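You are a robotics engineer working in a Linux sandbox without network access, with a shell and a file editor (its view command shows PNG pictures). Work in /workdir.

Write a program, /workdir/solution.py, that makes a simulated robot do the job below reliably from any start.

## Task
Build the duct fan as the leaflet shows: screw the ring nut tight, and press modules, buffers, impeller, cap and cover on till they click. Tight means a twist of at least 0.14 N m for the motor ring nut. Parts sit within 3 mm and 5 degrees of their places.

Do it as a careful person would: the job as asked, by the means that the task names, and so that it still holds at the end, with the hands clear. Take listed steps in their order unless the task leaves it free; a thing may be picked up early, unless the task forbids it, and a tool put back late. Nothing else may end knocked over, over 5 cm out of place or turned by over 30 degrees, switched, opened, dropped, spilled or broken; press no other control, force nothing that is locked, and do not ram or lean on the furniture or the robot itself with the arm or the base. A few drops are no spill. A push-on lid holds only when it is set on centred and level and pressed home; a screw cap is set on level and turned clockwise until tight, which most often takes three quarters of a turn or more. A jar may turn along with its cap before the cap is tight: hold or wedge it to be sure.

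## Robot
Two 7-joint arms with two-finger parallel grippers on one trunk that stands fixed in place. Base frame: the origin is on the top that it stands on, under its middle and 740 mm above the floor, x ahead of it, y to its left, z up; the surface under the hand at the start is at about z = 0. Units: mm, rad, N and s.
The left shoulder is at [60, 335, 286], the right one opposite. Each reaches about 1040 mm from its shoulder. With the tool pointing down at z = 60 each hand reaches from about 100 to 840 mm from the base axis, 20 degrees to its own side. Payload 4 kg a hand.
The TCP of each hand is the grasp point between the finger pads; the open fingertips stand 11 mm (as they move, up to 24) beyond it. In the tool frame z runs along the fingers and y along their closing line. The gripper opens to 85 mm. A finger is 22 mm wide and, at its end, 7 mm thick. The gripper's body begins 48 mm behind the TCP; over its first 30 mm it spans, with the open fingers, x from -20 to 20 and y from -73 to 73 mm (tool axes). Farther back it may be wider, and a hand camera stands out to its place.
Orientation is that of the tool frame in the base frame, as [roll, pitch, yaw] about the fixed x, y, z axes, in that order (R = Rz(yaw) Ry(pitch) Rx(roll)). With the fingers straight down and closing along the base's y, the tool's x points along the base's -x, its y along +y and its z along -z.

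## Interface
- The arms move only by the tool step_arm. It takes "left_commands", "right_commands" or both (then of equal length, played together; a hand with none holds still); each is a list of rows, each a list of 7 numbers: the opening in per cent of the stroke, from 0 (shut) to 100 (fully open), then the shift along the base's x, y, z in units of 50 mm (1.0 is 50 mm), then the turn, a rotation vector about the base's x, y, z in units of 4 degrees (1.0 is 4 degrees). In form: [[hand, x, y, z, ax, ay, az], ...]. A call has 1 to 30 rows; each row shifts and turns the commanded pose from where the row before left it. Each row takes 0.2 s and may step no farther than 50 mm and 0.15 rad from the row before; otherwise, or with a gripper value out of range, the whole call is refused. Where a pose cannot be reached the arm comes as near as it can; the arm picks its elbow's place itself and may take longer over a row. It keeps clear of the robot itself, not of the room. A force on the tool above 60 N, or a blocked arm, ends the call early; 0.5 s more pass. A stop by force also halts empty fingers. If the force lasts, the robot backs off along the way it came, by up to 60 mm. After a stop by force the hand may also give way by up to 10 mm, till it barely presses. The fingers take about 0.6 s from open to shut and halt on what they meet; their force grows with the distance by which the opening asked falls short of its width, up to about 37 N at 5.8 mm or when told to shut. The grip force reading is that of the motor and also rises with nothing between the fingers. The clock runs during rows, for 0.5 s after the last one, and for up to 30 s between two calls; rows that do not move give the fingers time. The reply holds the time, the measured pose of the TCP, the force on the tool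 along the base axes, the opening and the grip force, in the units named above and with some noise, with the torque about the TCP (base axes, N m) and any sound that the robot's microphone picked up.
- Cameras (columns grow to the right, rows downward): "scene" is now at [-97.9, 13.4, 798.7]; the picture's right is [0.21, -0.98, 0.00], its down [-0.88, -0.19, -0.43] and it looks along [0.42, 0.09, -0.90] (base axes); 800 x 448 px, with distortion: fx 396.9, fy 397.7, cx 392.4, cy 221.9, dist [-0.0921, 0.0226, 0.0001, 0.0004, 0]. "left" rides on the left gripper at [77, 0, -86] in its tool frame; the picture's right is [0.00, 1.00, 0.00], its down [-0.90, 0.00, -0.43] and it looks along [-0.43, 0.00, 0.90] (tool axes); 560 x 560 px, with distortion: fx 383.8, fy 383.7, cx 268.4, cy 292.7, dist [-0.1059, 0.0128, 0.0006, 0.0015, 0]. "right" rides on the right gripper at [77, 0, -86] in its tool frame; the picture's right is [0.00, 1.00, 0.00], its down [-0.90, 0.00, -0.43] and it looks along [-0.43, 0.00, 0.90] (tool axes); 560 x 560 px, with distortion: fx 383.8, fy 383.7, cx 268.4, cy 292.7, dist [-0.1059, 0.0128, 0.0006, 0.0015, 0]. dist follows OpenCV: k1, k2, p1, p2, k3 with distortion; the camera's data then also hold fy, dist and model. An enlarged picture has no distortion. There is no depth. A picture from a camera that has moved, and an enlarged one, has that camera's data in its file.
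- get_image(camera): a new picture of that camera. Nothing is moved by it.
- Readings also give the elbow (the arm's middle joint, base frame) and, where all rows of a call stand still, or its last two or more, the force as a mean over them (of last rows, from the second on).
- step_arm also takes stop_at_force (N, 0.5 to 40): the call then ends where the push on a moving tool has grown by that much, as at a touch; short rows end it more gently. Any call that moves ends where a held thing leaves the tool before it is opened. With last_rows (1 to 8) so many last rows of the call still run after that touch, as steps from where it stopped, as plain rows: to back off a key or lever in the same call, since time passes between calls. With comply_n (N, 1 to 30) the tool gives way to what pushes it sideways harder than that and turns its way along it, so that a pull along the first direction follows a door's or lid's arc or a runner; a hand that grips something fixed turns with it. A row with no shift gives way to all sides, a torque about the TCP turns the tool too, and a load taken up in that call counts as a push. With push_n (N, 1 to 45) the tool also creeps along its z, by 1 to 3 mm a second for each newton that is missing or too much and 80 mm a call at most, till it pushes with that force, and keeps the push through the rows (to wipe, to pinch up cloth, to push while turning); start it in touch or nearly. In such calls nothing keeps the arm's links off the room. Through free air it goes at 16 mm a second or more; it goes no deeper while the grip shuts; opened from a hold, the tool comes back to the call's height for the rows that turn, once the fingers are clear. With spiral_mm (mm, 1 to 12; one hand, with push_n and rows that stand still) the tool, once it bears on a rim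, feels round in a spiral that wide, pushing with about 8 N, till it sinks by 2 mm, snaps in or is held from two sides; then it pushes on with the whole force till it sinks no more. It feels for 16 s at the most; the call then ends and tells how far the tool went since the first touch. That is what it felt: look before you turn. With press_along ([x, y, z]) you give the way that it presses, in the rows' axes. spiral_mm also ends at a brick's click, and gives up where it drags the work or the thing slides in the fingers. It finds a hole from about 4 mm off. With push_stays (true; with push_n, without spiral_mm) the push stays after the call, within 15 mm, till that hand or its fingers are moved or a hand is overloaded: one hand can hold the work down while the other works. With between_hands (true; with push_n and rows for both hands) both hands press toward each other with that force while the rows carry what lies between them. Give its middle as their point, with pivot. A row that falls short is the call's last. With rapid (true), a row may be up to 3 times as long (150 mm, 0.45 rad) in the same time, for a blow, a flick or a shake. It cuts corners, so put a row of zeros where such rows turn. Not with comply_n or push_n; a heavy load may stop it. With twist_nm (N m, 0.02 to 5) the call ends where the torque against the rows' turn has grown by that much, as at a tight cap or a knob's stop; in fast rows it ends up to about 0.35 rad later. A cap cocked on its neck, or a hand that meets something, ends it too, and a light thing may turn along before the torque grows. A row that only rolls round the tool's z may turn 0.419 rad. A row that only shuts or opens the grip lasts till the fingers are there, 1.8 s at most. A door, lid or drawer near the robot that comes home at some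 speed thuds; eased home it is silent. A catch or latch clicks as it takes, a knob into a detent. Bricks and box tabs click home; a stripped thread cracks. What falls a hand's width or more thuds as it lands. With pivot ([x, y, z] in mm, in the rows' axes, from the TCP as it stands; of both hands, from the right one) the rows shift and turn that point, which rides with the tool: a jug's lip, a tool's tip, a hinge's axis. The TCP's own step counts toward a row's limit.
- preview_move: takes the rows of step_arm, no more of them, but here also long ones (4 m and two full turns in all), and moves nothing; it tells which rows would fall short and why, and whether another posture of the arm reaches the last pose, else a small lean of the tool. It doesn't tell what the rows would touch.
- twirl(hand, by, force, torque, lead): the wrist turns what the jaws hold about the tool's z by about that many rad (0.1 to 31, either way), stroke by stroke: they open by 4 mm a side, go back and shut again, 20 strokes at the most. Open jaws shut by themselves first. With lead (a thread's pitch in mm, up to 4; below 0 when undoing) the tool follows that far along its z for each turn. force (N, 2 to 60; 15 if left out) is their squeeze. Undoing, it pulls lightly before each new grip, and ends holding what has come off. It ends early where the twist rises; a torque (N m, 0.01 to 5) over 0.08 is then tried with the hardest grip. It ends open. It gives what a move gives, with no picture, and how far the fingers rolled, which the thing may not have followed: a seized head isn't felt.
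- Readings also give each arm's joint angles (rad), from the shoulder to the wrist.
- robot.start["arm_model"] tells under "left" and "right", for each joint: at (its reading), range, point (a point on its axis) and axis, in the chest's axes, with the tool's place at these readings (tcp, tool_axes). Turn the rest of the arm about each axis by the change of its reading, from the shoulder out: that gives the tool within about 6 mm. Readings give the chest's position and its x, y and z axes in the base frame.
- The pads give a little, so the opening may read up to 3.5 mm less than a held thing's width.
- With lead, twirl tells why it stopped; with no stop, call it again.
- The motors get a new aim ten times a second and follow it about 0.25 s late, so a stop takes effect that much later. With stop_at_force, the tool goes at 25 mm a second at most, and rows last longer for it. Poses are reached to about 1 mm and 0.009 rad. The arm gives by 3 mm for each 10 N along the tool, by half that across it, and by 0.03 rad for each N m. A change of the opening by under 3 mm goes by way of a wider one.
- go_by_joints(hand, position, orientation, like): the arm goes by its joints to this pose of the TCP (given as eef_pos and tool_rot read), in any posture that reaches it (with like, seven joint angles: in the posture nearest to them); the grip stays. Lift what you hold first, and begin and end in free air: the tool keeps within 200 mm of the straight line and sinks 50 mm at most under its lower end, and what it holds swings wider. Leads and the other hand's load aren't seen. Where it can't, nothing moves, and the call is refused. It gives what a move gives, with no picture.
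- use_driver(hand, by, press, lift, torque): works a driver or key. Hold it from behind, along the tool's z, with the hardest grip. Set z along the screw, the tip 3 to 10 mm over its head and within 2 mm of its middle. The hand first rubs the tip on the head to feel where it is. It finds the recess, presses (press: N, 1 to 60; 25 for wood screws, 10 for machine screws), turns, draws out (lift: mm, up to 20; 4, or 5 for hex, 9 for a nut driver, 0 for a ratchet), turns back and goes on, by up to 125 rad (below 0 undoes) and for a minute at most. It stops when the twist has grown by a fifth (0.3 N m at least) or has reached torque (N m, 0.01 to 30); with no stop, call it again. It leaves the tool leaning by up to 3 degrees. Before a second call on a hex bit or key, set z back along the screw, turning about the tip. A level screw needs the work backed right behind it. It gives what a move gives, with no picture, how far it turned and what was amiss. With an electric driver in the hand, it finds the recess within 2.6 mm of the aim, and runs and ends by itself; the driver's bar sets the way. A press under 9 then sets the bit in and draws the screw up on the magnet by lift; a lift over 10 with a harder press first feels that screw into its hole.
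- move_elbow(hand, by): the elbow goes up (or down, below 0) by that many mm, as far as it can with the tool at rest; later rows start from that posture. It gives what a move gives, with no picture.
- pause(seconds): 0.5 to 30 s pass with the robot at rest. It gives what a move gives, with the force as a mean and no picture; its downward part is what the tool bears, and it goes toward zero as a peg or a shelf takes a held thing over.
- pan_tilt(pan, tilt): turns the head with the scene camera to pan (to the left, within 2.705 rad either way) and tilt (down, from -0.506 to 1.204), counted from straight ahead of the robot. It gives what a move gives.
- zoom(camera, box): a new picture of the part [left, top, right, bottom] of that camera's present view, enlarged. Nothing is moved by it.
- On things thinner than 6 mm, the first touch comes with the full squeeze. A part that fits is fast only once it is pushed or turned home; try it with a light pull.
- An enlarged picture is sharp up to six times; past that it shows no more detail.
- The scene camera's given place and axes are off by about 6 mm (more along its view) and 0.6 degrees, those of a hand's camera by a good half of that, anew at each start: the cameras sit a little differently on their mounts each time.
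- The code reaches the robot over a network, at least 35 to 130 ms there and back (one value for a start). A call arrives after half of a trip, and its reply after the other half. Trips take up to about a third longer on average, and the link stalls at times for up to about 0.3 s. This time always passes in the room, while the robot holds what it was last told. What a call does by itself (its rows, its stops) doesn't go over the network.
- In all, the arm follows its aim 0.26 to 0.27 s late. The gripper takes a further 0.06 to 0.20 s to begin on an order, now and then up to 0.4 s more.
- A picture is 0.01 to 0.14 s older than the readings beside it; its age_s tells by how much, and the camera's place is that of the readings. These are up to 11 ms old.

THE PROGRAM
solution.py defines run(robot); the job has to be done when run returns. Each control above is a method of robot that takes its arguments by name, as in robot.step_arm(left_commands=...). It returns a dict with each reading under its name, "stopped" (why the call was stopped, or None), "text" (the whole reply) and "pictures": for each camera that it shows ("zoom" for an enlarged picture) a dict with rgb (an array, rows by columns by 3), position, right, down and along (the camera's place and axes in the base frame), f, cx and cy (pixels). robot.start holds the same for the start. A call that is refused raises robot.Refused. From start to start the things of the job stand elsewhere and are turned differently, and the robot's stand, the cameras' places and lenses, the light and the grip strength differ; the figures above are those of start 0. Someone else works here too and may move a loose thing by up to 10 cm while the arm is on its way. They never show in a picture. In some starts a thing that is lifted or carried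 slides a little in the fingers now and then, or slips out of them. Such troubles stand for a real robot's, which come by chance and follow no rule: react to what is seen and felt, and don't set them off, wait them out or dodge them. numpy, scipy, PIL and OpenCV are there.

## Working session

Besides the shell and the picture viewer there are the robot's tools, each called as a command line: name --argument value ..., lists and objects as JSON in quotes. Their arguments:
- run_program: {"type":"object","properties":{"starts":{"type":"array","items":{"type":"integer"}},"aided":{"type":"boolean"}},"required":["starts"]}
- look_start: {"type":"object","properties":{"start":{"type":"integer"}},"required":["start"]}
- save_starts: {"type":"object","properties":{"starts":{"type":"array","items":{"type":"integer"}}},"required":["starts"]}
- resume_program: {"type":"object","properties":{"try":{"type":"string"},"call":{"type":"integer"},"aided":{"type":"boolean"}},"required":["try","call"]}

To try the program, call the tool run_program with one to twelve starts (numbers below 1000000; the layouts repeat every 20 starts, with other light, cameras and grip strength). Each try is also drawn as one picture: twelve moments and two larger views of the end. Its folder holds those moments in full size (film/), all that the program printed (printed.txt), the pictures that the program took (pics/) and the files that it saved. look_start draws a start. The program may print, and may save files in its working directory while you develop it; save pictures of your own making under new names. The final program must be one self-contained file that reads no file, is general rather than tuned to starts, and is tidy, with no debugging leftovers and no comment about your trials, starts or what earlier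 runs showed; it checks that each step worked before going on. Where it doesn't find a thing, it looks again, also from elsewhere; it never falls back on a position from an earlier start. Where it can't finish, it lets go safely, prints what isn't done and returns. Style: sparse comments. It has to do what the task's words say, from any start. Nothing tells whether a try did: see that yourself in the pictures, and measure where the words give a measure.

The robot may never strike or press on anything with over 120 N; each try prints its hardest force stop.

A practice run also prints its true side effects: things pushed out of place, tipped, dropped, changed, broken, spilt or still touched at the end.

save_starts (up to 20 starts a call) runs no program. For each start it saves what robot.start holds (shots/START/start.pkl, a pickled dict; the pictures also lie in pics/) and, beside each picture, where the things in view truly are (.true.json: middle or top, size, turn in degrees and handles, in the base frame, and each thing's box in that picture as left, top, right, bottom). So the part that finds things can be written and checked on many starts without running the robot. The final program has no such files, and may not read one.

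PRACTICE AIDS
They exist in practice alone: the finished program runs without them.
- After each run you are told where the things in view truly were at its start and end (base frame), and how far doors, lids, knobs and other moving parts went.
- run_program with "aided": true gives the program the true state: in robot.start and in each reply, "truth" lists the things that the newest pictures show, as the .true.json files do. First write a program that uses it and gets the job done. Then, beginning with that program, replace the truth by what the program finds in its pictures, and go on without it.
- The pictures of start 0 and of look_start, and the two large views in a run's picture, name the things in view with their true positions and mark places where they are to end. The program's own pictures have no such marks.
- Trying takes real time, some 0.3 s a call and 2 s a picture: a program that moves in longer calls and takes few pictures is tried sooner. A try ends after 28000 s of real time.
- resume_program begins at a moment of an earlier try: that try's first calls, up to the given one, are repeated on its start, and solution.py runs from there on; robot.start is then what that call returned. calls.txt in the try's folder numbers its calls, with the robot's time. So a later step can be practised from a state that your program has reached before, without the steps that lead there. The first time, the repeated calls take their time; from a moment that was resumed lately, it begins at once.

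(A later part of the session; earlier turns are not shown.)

```bash
cd /workdir; ls; ls dev src; wc -l src/*; cat dev/build.sh; cat dev/tail.py
```

```text
dev
pics
runs
shots
solution.py
src
src_020
src_024
src_028
start0
dev:
an_cal.py
an_cal2.py
an_cal3.py
an_cal4.py
an_cal5.py
an_elbow.py
an_elbow2.py
an_elbow3.py
an_survey.py
b.py
base0.py
base1.py
build.sh
cal16.pkl
cal16b.pkl
cals.pkl
dims.py
e1.py
e2.py
e3.py
e4.py
e5.py
e6.py
e6b.py
e7.py
e8.py
e9.py
ef.py
ev.sh
exp_elbow.py
exp_lag.py
exp_touch.py
fake.py
fits.pkl
fits_m1.pkl
fits_m2.pkl
g1.py
g2.py
g3.py
g4.py
g5.py
gather.py
kin0.py
kin1.py
last.sh
lib.py
mont.py
mount16.pkl
pic_at.py
plan_all.py
show.sh
sightings.pkl
sub.py
t1.py
tail.py
tcal.py
tpart.py
tplan.py
tsurvey.py
util.py

src:
a_geom.py
b_models.py
c_vision.py
d_arm.py
e_world.py
f_plan.py
g_job.py
  248 src/a_geom.py
  131 src/b_models.py
  338 src/c_vision.py
  306 src/d_arm.py
  265 src/e_world.py
  177 src/f_plan.py
  298 src/g_job.py
 1763 total
#!/bin/bash
cd /workdir
if [ "$1" = final ]; then cat src/[a-z]_*.py | grep -v '# DEV$' > solution.py; else cat src/[a-z]_*.py dev/tail.py > solution.py; fi
python3 -m pyflakes solution.py 2>/dev/null | head; python3 -c "import ast;ast.parse(open('solution.py').read())"


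# ======================================================================== DEV TAIL
import resource as _res, time as _time, traceback as _tb, pickle as _pickle, os as _os
np.set_printoptions(precision=2, suppress=True, linewidth=200)
_LOG = open('log.txt', 'w')
_S = dict(n=0, link=None, pic=0, truth={}, t0=_time.process_time(), job=None)
_NAMES = {'motor': 'fan motor', 'ring nut': 'motor ring nut', 'impeller': 'fan impeller', 'cover': 'fan grille cover'}
KEEP = True
LIMIT = 4000
DROP = 0.0
SPREAD = 100


def _log(*a):
    t = _S['link'].state['time_s'] if _S['link'] else 0
    print(f"[{_S['n']:4d} t={t:6.1f} cpu={_time.process_time() - _S['t0']:5.0f}]", *a, file=_LOG, flush=True)


_fit0 = fit


def fit(shape, pose, views, *a, **k):
    r = _fit0(shape, pose, views, *a, **k)
    r.dbg = [getattr(v, 'dbg', ([], [])) for v in views]
    return r


def _draw(v):
    im = v.rgb.copy()
    for p, w in zip(*getattr(v, 'dbg', ([], []))[:2]):
        cv2.circle(im, (int(p[0] * 16), int(p[1] * 16)), 24, (255 - int(255 * w), int(255 * w), 0), -1, cv2.LINE_AA, 4)
    return im


def _save(tag, views, extra=None):
    _S['pic'] += 1
    name = f"d{_S['pic']:03d}_{tag.replace(' ', '_')}"
    cv2.imwrite(name + '.jpg', np.hstack([_draw(v) for v in views])[..., ::-1], [cv2.IMWRITE_JPEG_QUALITY, 80])
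    if KEEP:
        _S.setdefault('kept', {})[name] = dict(extra=extra, truth=_S['truth'].get('all'), views=[
            dict(rgb=cv2.imencode('.jpg', v.rgb, [cv2.IMWRITE_JPEG_QUALITY, 95])[1], pose=v.pose, f=v.f, centre=v.centre,
                 screens=[([tuple(s.__dict__.values()) for s in sh.solids], p) for sh, p in v.screens]) for v in views])
    return name


def _truth(kind, pose):
    name = _NAMES.get(kind.name, kind.name)
    mid = carry(pose, kind.shape.middle)[0]
    c = [t for t in _S['truth'].get('all') or [] if t['name'].startswith(name) and 'centre' in t]
    if not c:
        return f'mid {mid} lean {lean(pose) / DEG:.0f} (no truth)'
    t = min(c, key=lambda t: length(np.array(t['centre']) - mid))
    return f"mid {mid} lean {lean(pose) / DEG:.1f} err {mid - t['centre']} true tilt {t.get('tilt')}"


_call0 = Link.call


def _call(self, name, **a):
    _S['link'] = self
    _S['n'] += 1
    short = {k: v for k, v in a.items() if not k.endswith('commands') and k not in ('like', 'orientation')}
    side = a.get('hand') or next((k[:-9] for k in a if k.endswith('commands')), None)
    if name == 'step_arm':
        rows = np.array(a[side + '_commands'])
        short['rows'] = f"{len(rows)} open {rows[-1, 0] * .85:.0f} d {rows[:, 1:4].sum(0) * 50} r {rows[:, 4:].sum(0) * 4}"
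    if 'position' in short:
        short['position'] = str(np.round(short['position']))
    try:
        r = _call0(self, name, **a)
    except Trouble as e:
        _log('   REFUSED', name, short, e)
        raise
    if r.get('truth'):
        _S['truth']['all'] = r['truth']
    notes = [l for l in r['text'].splitlines() if not l.startswith(('left_', 'right_', 'time_s', 'chest', 'head', 'stopped in', 'hardest press', 'stops so far', 'stopped:')) and 'joints allow' not in l]
    if self.state['time_s'] > LIMIT:
        raise KeyError('out of time')
    if side:
        _log('   ', name, side, short, '-> pos', np.array(r[side + '_eef_pos']), 'F', np.array(r[side + '_force']), 'Tz', r[side + '_ft_torque'][2],
             'open', r[side + '_opening'], 'q3/7', r[side + '_joint angles'][2], r[side + '_joint angles'][6], 'STOP ' + str(r['stopped']).replace('stopped in row', '').replace('the force on the tool changed by as much as was asked', 'touch').split('; the commanded')[0] if r['stopped'] else '', ' | '.join(notes)[:300])
    else:
        _log('   ', name, short)
    return r


Link.call = _call


def _wrap(cls, name, after=None, before=None):
    f = getattr(cls, name)

    def g(self, *a, **k):
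        _log(name.upper(), before(self, *a) if before else '')
        self.dbg = None
        try:
            r = f(self, *a, **k)
        except Trouble as e:
            _log(name, 'TROUBLE', e)
            if after and getattr(self, 'dbg', None):
                try:
                    after(self, None, *a)
                except Exception:
                    pass
            raise
        if after:
            after(self, r, *a)
        return r
    setattr(cls, name, g)


def _fit(self, tag, extra=None):
    found, views = self.dbg
    for v, d in zip(views, found.dbg):
        v.dbg = d
    return f"sup {found.support:.2f} ev {found.evidence:.0f} {_save(tag, views, (found.pose, extra))}"


_wrap(World, 'find_housing', lambda s, r: _log('housing', place(s.housing)))
_wrap(World, 'calibrate', lambda s, r, arm: _log('calibrated', arm.side, place(arm.housing), rotation_of(arm.housing) / DEG, place(arm.camera.offset)[2], place(arm.camera.correction), rotation_of(arm.camera.correction) / DEG))
_wrap(World, 'survey', lambda s, r, *a: [_log('  loose', p.kind.name, _truth(p.kind, p.pose)) for p in s.loose], lambda s, w, *a: [k.name for k in w])
_wrap(World, 'inspect', lambda s, r, part, arm: _log('= inspected', r, arm.side, part.kind.name, _fit(s, 'inspect ' + part.kind.name), _truth(part.kind, part.pose)), lambda s, p, arm: p.kind.name)
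_wrap(World, 'measure_housing', lambda s, r, arm, *a: _log('= housing', r, arm.side, _fit(s, 'housing'), place(s.dbg[0].pose), rotation_of(s.dbg[0].pose) / DEG, [t['centre'] for t in _S['truth'].get('all') or [] if t['name'] == 'fan housing']))
_wrap(Job, 'screw', lambda s, r, *a: _log('= screwed, missing', s.dbg5))
_wrap(Job, 'take', lambda s, r, part, g: _log('= taken', _fit(s, 'take ' + part.kind.name)), lambda s, part, g: f'{part.kind.name} {g.arm.side} cost {g.cost:.1f} width {g.width} opening {g.opening} tool lean {lean(g.pose @ DOWN) / DEG:.0f} held lean {lean(g.held @ DOWN) / DEG:.0f} {place(g.held)}')
_wrap(Job, 'measure_load', lambda s, r, arm: _log('= load', arm.load.kind.name, _fit(s, 'load ' + arm.load.kind.name, arm.pose), 'in tool', place(arm.load.pose), f'{lean(arm.load.pose @ DOWN) / DEG:.1f}', f'alt {s.dbg4[0].support:.2f}/{s.dbg4[1].support:.2f}', place(inv(arm.pose) @ s.dbg4[1].pose) - place(inv(arm.pose) @ s.dbg4[0].pose), f'{lean(inv(s.dbg4[0].pose) @ s.dbg4[1].pose) / DEG:.1f}', _truth(arm.load.kind, arm.pose @ arm.load.pose)))
_wrap(Job, 'check_fit', lambda s, r, arm, kind, target: _log('= check', kind.name, 'seen', r, 'latched', s.link.latched, _fit(s, 'check ' + kind.name), s.dbg3[0], f'{s.dbg3[1] / DEG:.1f}', _truth(kind, s.dbg[0].pose)))
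for _n in 'put_aside', 'aim', 'insert', 'press':
    _wrap(Job, _n)
_wrap(Job, 'fit_one', None, lambda s, kind: '=' * 30 + f' {kind.name} MB {_res.getrusage(0).ru_maxrss // 1024}')
_wrap(Arm, 'park', None, lambda s: s.side) if 0 else 0
_aim0 = Job.aim


def _aim(self, arm):
    rng = _S.setdefault('rng', np.random.default_rng(int(abs(self.link.robot.start['left_eef_pos'][0]) * 10)))
    if rng.random() < DROP and _S.get('dropped') is not arm.load.kind:
        _S['dropped'] = arm.load.kind
        t, poses, cost = seatings(arm, arm.load.kind, arm.load.pose)
        a = rng.uniform(0, 7)
        off = np.r_[np.array([np.cos(a), np.sin(a)]) * rng.uniform(58, SPREAD), 135 - place(t)[0, 2]]
        poses = frame(off - np.r_[place(t[cost.argmin()])[:2], 0]) @ poses
        arm.first_way(poses, np.where(length(place(t) - place(t[cost.argmin()])) < 1, cost, np.inf))
        _log('PRINT dropping', arm.load.kind.name, off)
        self.world.lose(arm)
        arm.open(85)
        arm.rest(5)
        raise Trouble('dropped on purpose')
    return _aim0(self, arm)


Job.aim = _aim
_wrap(World, 'look_on_housing', lambda s, r, kind, *a: _log('= on housing', _save('top', [s.dbg6[0]]), s.dbg6[1] is not None and _truth(kind, s.dbg6[1])))
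_best0 = best_grasp


def best_grasp(*a, **k):
    t = _time.process_time()
    r = _best0(*a, **k)
    _log(f'best_grasp {_time.process_time() - t:.1f} s')
    return r


_print0 = print


def print(*a, **k):
    if 'file' not in k:
        _log('PRINT', *a)
    if 'file' in k or str(a[0]).startswith(('The fan', 'Not', 'Stopped')):
        _print0(*a, **k)


_run0 = run


def run(robot):
    try:
        _run0(robot)
    except Exception:
        _log(_tb.format_exc())
        _print0(_tb.format_exc()[-200:])
    finally:
        if KEEP:
            _pickle.dump(_S.get('kept'), open('kept.pkl', 'wb'))
    _print0(f"calls {_S['n']} pics {_S['pic']} cpu {_time.process_time() - _S['t0']:.0f} MB {_res.getrusage(0).ru_maxrss // 1024}")
```

```bash
cd /workdir; cat src/a_geom.py src/b_models.py
```

```text
"""Builds the duct fan. Every part is found by eye, measured in the fingers and fitted by feel.

Lengths are in mm, angles in rad, poses are 4 x 4 matrices in the base frame.
"""
import re
from dataclasses import dataclass
from functools import lru_cache
from itertools import combinations, islice, product

import cv2
import numpy as np
from scipy.optimize import least_squares
from scipy.spatial.transform import Rotation

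X, Y, Z = np.eye(3)
DEG = np.pi / 180


class Trouble(Exception):
    """A step did not work out."""


class Blocked(Trouble):
    """The arm cannot go where it is asked to, and has not moved there."""


class Missing(Trouble):
    """A part is nowhere to be seen."""


# ---------------------------------------------------------------- geometry

def frame(position=(0, 0, 0), turn=(0, 0, 0)):
    """Poses from positions and rotation vectors."""
    position, turn = np.broadcast_arrays(np.asarray(position, float), np.asarray(turn, float))
    pose = np.zeros(position.shape[:-1] + (4, 4))
    pose[..., :3, :3] = Rotation.from_rotvec(np.array(turn).reshape(-1, 3)).as_matrix().reshape(turn.shape + (3,))
    pose[..., :3, 3] = position
    pose[..., 3, 3] = 1
    return pose


def about(axis, angles):
    return frame(turn=np.multiply.outer(angles, axis))


def spins(count, period=2 * np.pi):
    return about(Z, np.arange(count) * period / count)


def from_axes(position, axes):
    return frame(position, Rotation.from_matrix(np.array(axes, float).T).as_rotvec())


def products(*poses):
    """Every product of one pose from each of the sets."""
    result = np.eye(4)[None]
    for factor in poses:
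        result = (result[:, None] @ np.reshape(factor, (1, -1, 4, 4))).reshape(-1, 4, 4)
    return result


inv = np.linalg.inv


def place(pose):
    return pose[..., :3, 3]


def carry(pose, points):
    return np.atleast_2d(points) @ np.swapaxes(pose[..., :3, :3], -1, -2) + place(pose)[..., None, :]


def lowest(pose, points):
    return (pose[..., 2, :3] @ points.T).min(-1) + pose[..., 2, 3]


def raised(pose, by):
    return frame(np.multiply.outer(by, Z)) @ pose


def rotation_of(pose):
    return Rotation.from_matrix(pose[..., :3, :3]).as_rotvec()


def length(v):
    return np.sqrt(dot(v, v))


def unit(v):
    return v / (length(v)[..., None] + 1e-12)


def dot(a, b):
    return np.einsum('...i,...i', a, b)


def angle_between(a, b):
    return np.arccos(np.clip(dot(unit(a), unit(b)), -1, 1))


def angle_about(axis, a, b):
    return np.arctan2(dot(axis, np.cross(a, b)), dot(a, b) - dot(a, axis) * dot(b, axis))


def pointing(position, way):
    """The pose at a position whose z axis is turned the shortest way to point along `way`."""
    return frame(position, unit(np.cross(Z, way) + 1e-9 * X) * angle_between(Z, way))


def lean(pose):
    """How far the z axis of a pose is off the vertical, pointing up."""
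    return angle_between(pose[..., :3, 2], Z)


def outline(size, count):
    """Points, tangents and outward normals round a circle (a radius) or a rectangle (two half sides)."""
    if np.isscalar(size):
        a = np.arange(count) * 2 * np.pi / count
        normal = np.c_[np.cos(a), np.sin(a), 0 * a]
        points = normal * size
    else:
        normal = np.repeat([X, Y, -X, -Y], count // 4, axis=0)
        along = np.tile(np.linspace(-0.85, 0.85, count // 4), 4)
        points = (normal + np.cross(Z, normal) * along[:, None]) * [*size, 0]
    return points, np.cross(Z, normal), normal


def outside(size, x, y):
    return np.hypot(x, y) - size if np.isscalar(size) else np.maximum(abs(x) - size[0], abs(y) - size[1])


@dataclass
class Solid:
    """An upright cylinder or box, perhaps hollow. It `shows` all its edges, only a bright top, or nothing."""
    size: object
    low: float
    high: float
    hole: object = None
    at: tuple = (0, 0)
    shows: str = 'all'
    opaque: bool = True

    def distance(self, points):
        x, y, z = points[..., 0] - self.at[0], points[..., 1] - self.at[1], points[..., 2]
        side = outside(self.size, x, y)
        if self.hole is not None:
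            side = np.maximum(side, -outside(self.hole, x, y))
        end = np.maximum(self.low - z, z - self.high)
        return np.hypot(np.maximum(side, 0), np.maximum(end, 0)) + np.minimum(np.maximum(side, end), 0)

    def corners(self):
        if np.isscalar(self.size):
            ring = outline(self.size, 16)[0]
        else:
            ring = np.array([(x, y, 0) for x in (-1, 0, 1) for y in (-1, 0, 1) if x or y]) * [*self.size, 0]
        return np.vstack([ring + [*self.at, z] for z in (self.low, self.high)])

    def edges(self, eyes, step):
        """Yields points on the edges, their tangents, and the way to the darker side where that is known."""
        if self.shows == 'nothing':
            return
        top = self.shows == 'top'
        for size, sign in (self.size, 1), (self.hole, -1):
            if size is not None:
                points, tangents, normals = outline(size, 4 * max(4, round(1.6 * np.mean(size) / step)))
                for z in [self.high] if top else [self.low, self.high]:
                    yield points + [*self.at, z], tangents, normals * sign * top
        if not top:
            if np.isscalar(self.size):
                way = eyes[:, :2] - self.at
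                spread = np.arccos(np.minimum(1, self.size / length(way)))
                a = np.arctan2(way[:, 1], way[:, 0]) + np.outer([-1, 1], spread)
                feet = self.size * np.stack([np.cos(a), np.sin(a), 0 * a], -1)[:, :, None]
            else:
                feet = np.array([(x, y, 0) for x in (-1, 1) for y in (-1, 1)]) * [*self.size, 0]
            for foot in feet:
                yield foot + [*self.at, 0] + np.outer(np.arange(self.low + step / 2, self.high, step), Z), Z, 0 * Z


def polar(radius, angle, z):
    return np.stack(np.broadcast_arrays(radius * np.cos(angle), radius * np.sin(angle), z), -1)


@dataclass
class Line:
    """An edge drawn through some points. Seen from above, it is `darker` to its left (1) or its right (-1)."""
    points: np.ndarray
    darker: int = 0

    def edges(self, eyes, step):
        for start, end in zip(self.points, self.points[1:]):
            count = max(1, round(length(end - start) / step))
            tangent = unit(end - start)
            yield np.linspace(start, end, 2 * count + 1)[1::2], tangent, self.darker * np.cross(Z, tangent)


class Shape:
    def __init__(self, *solids, lines=(), step=None):
        self.solids, self.lines = solids, tuple(lines)
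        self.corners = np.vstack([solid.corners() for solid in solids])
        self.middle = (self.corners.min(0) + self.corners.max(0)) / 2
        self.radius = length(self.corners - self.middle).max()
        self.step = step or self.radius / 12

    def distance(self, points):
        return np.min([solid.distance(points) for solid in self.solids], axis=0)

    def edges(self, eyes):
        """The edges as seen from each of the eyes, and an evenly spaced choice of their points in sight."""
        pieces = [np.broadcast_arrays(*piece, eyes[:, None])[:3]
                  for source in self.solids + self.lines for piece in source.edges(eyes, self.step)]
        points, tangents, darker = (np.concatenate(column, 1) for column in zip(*pieces))
        steps = np.geomspace(1, self.radius, 14)[:, None]
        rays = points[:, :, None] + unit(eyes[:, None] - points)[:, :, None] * steps
        clear = np.min([solid.distance(rays) for solid in self.solids if solid.opaque], axis=(0, 3)) > -0.08
        broadside = length(np.cross(tangents, unit(eyes[:, None] - points)))
        return points, tangents, darker, clear & (np.arange(points.shape[1]) * 0.618 % 1 < 1.3 * broadside)


def turned_over(shape):
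    return frame(shape.middle, np.pi * Y) @ frame(-shape.middle)


def clearance(things, points, cap=40.0):
    """Distance of each point from the nearest of the (shape, pose) things, up to a cap."""
    flat = points.reshape(-1, 3)
    result = np.full(len(flat), cap)
    for start, (shape, pose) in product(range(0, len(flat), 30000), things):
        batch = flat[start:start + 30000]
        near = start + np.flatnonzero(length(batch - carry(pose, shape.middle)[0]) < shape.radius + cap)
        if len(near):
            result[near] = np.minimum(result[near], shape.distance(carry(inv(pose), flat[near])))
    return result.reshape(points.shape[:-1])


def gap(shape, poses, things):
    """How near the shape, at each of the poses, comes to the things."""
    room = clearance(things, carry(poses, shape.corners)).min(1)
    marks = np.vstack([carry(pose, other.corners) for other, pose in things])
    marks = marks[length(marks - place(poses).mean(0)) < 130 + length(np.ptp(place(poses), axis=0)) / 2]
    return np.minimum(room, clearance([(shape, np.eye(4))], carry(inv(poses), marks)).min(1, initial=np.inf))


def hidden(things, points, eye):
    """Whether one of the things is at each point or between it and the eye."""
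    rays = points[:, None] + unit(eye - points)[:, None] * np.r_[0:12:2, 12:120:4][:, None]
    return clearance(things, rays, 1.0).min(1) < 0.4


# ---------------------------------------------------------------- the things

@dataclass
class Grip:
    """Pads `width` apart, centred on `centre`, with the fingertips `depth` beyond it."""
    width: float
    centre: tuple
    depth: float
    turns: np.ndarray


@dataclass(eq=False)
class Kind:
    """A part, with its origin under the middle of its foot.

    It meets its seat when its foot is at the height `entry`. It looks the same in so many
    `folds` of a turn (0: it is round), and if `keyed` it only fits in those.
    """
    name: str
    colour: str
    shape: Shape
    grip: Grip
    seats: list
    entry: float
    folds: int = 0
    keyed: bool = False
    spare_grips: tuple = ()
    may_lie: bool = False
    reversible: bool = False
    clicks: bool = True


ROUND, ACROSS, ENDS = spins(24), spins(2), spins(2) @ about(Z, np.pi / 2)
BOARD_TOP, PLATE_TOP = 9, 68
PEGS = [(x, y) for x in (-66, 66) for y in (-66, 66)]


def module(name, colour, half, seat, screws=()):
    slots = [side * (half - 3.5 - 2.5 * k) for side in (-1, 1) for k in range(3) if not screws]
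    vents = [Line(np.array([(x + 0.53 * edge, y, 22) for y in (-6, 6)]), edge) for x in slots for edge in (-1, 1)]
    heads = [Solid(3.2, 22, 22.8, at=(x, 0)) for x in screws] or [Solid(5.05, 22, 22.7, shows='top')]
    shape = Shape(Solid((half - 0.23, 8.75), 0, 22), *heads, lines=vents)
    spare = Grip(18, (0, 0, 11), 4, ACROSS), Grip(2 * half, (0, 0, 11), 4, ENDS)
    return Kind(name, colour, shape, Grip(18, (0, 0, 15), 5, ACROSS), [seat], 74.2, 2, True, spare, True)


def blade(angle):
    sweep = np.linspace(-1, 1, 6)
    return Line(np.vstack([polar(25, angle - 0.29, 3), polar(44, angle + 0.35 * sweep, 7.4 + 5.25 * sweep),
                           polar(25, angle + 0.29, 11.8)]))


MOTOR = Kind('motor', 'steel',
             Shape(Solid(22, 0, 12.4), Solid(22, 12.4, 28.2), Solid(22, 28.2, 41.5), Solid(20.5, 41.5, 42.4, shows='top'),
                   Solid(5.85, 42.4, 47.2), Solid(2.95, 47.2, 78.5)),
             Grip(6, (0, 0, 62), 11, ROUND), [frame((0, 0, 33))], 64,
             spare_grips=(Grip(44, (0, 0, 26), 8, ROUND),), may_lie=True, clicks=False)
NUT = Kind('ring nut', 'dark', Shape(Solid(27.13, 0, 12, hole=24), Solid(26.3, 10.1, 13.2, hole=7.83)),
           Grip(54.5, (0, 0, 8.5), 4, ROUND), [frame((0, 0, 65))], 80, may_lie=True, clicks=False)
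TERMINAL = module('terminal block', 'orange', 20, frame((67, 0, PLATE_TOP), Z * np.pi / 2), screws=(-13, 0, 13))
HUMIDITY = module('humidity module', 'blue', 16, frame((0, -67, PLATE_TOP)))
TIMER = module('timer module', 'green', 24, frame((0, 67, PLATE_TOP)))
BUFFER = Kind('rubber buffer', 'black', Shape(Solid(8.92, 0, 15.8, hole=3.73)),
              Grip(18, (0, 0, 12), 5, ROUND), [frame((*peg, PLATE_TOP)) for peg in PEGS], 79,
              may_lie=True, reversible=True)
IMPELLER = Kind('impeller', 'teal',
                Shape(Solid(19.85, 0, 24, shows='top'), Solid(3.25, 24, 24.1),
                      Solid(44, 0, 13, hole=19, shows='nothing', opaque=False),
                      lines=map(blade, np.arange(7) * 2 * np.pi / 7)),
                Grip(39.5, (0, 0, 19.5), 4.5, ROUND), [frame((0, 0, 80))], 112, 7)
CAP = Kind('shaft cap', 'red', Shape(Solid(12, 0, 9.75), Solid(9, 9.75, 14, shows='top')),
           Grip(24, (0, 0, 8), 4, ROUND), [frame((0, 0, 104))], 112, may_lie=True)
RING = Kind('air guide ring', 'dark', Shape(Solid(50.46, 0, 37, hole=47.1)),
            Grip(3.5, (0, 48.8, 33), 5, ROUND), [frame((0, 0, PLATE_TOP))], 72.5,
            may_lie=True, reversible=True, clicks=False)
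COVER = Kind('cover', 'white',
             Shape(Solid((86, 86), 0, 56.5), Solid(21.9, 56.5, 70, shows='top'),
                   lines=[Line(polar(61.9, np.linspace(0.1, 0.68, 5) + k * np.pi / 4, 56.5), 1) for k in range(8)], step=6),
             Grip(44, (0, 0, 65), 5, ROUND), [frame((0, 0, PLATE_TOP))], 73.3, 4, True)
ORDER = MOTOR, NUT, TERMINAL, HUMIDITY, TIMER, BUFFER, IMPELLER, CAP, RING, COVER

HOUSING = Shape(Solid((86, 86), 0, PLATE_TOP, hole=46.85, shows='nothing'),
                Solid((82.4, 82.4), PLATE_TOP, 73.3, (80.3, 80.3), shows='top'),
                Solid(52.97, PLATE_TOP, 72.5, 50.85, shows='top'),
                Solid(25.46, 0, 63.9, 22.13, shows='top'),
                Solid((11.77, 22.64), PLATE_TOP, 74.2, (9.33, 20.27), (67, 0), 'top'),
                Solid((18.54, 11.77), PLATE_TOP, 74.2, (16.29, 9.33), (0, -67), 'top'),
                Solid((26.53, 11.77), PLATE_TOP, 74.2, (24.28, 9.33), (0, 67), 'top'),
                *(Solid(3.15, PLATE_TOP, 78.7, at=peg, shows='top') for peg in PEGS), step=5)
CRADLE = Shape(*(Solid((26, 26), 0, PLATE_TOP, at=(x, y)) for x in (-73, 73) for y in (-73, 73)))
BOARD = Solid((180, 450), -50, BOARD_TOP, at=(50, 0))
BENCH = Shape(BOARD, Solid((1500, 1500), -100, 0))
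WALLS = Shape(Solid((1000, 1500), 0, 1500, hole=(900, 648), at=(-430, 0)))
LEAFLET, LEAFLET_STAND = Shape(Solid((60, 246), 0, 335, at=(60, 0))), frame(243 * X, 36 * DEG * Y)
POLE = Shape(Solid((40, 20), 0, 400, at=(-22, 0)), Solid((95, 40), 400, 900, at=(-95, 0)))
POLE_FOOT = Shape(Solid(47, 0, 70), Solid((80, 24), 75, 130))

# Logarithmic red and blue against green, and the range of brightness against that of the board.
COLOURS = {'board': (-0.115, 0.15, -3, 3), 'wood': (0.175, -0.28, -3, 3), 'steel': (0, 0, -0.7, 3),
           'dark': (0, 0, -3, 0.2), 'black': (0, 0, -3, -0.6), 'white': (0, 0, 0.35, 3),
           'blue': (-0.3, 0.38, -3, 3), 'green': (-0.46, -0.36, -3, 3), 'red': (1.08, 0.06, -3, 3),
           'teal': (-0.62, 0.05, -3, 3), 'orange': (0.6, -0.65, -3, 3)}


def tip(width):
    """How far the fingertips stand beyond the TCP at an opening."""
    return 11 + (np.sqrt(57.1 ** 2 - (width / 2 - 4.9) ** 2) - 43) * 13 / 13.9


@lru_cache(None)
def fingers(width):
    end = tip(width)
    blocks = [(11, 0, 7.5, 37.5, 0), (11, 7.5, 15, 37.5, 7), (19.5, 0, 33, 57, 36)]
    return Shape(Solid((20, 73), -100, -48),
                 *(Solid((half, (far - near) / 2), end - back, end - front, at=(0, side * (width + near + far) / 2))
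                   for half, near, far, back, front in blocks for side in (-1, 1)))


WRIST = Shape(Solid(38, -170, -100), Solid(42, -260, -215), Solid((18, 14), -121, -83, at=(82, 0)),
              Solid((19, 46), -168, -142, at=(54, 0)), Solid((14, 15), -125, -82, at=(-43, 0)))


@lru_cache(None)
def hand(width):
    return Shape(*fingers(width).solids, *WRIST.solids)


DOWN = about(Y, np.pi)
CLUTTER = 100  # no loose part stands higher
```

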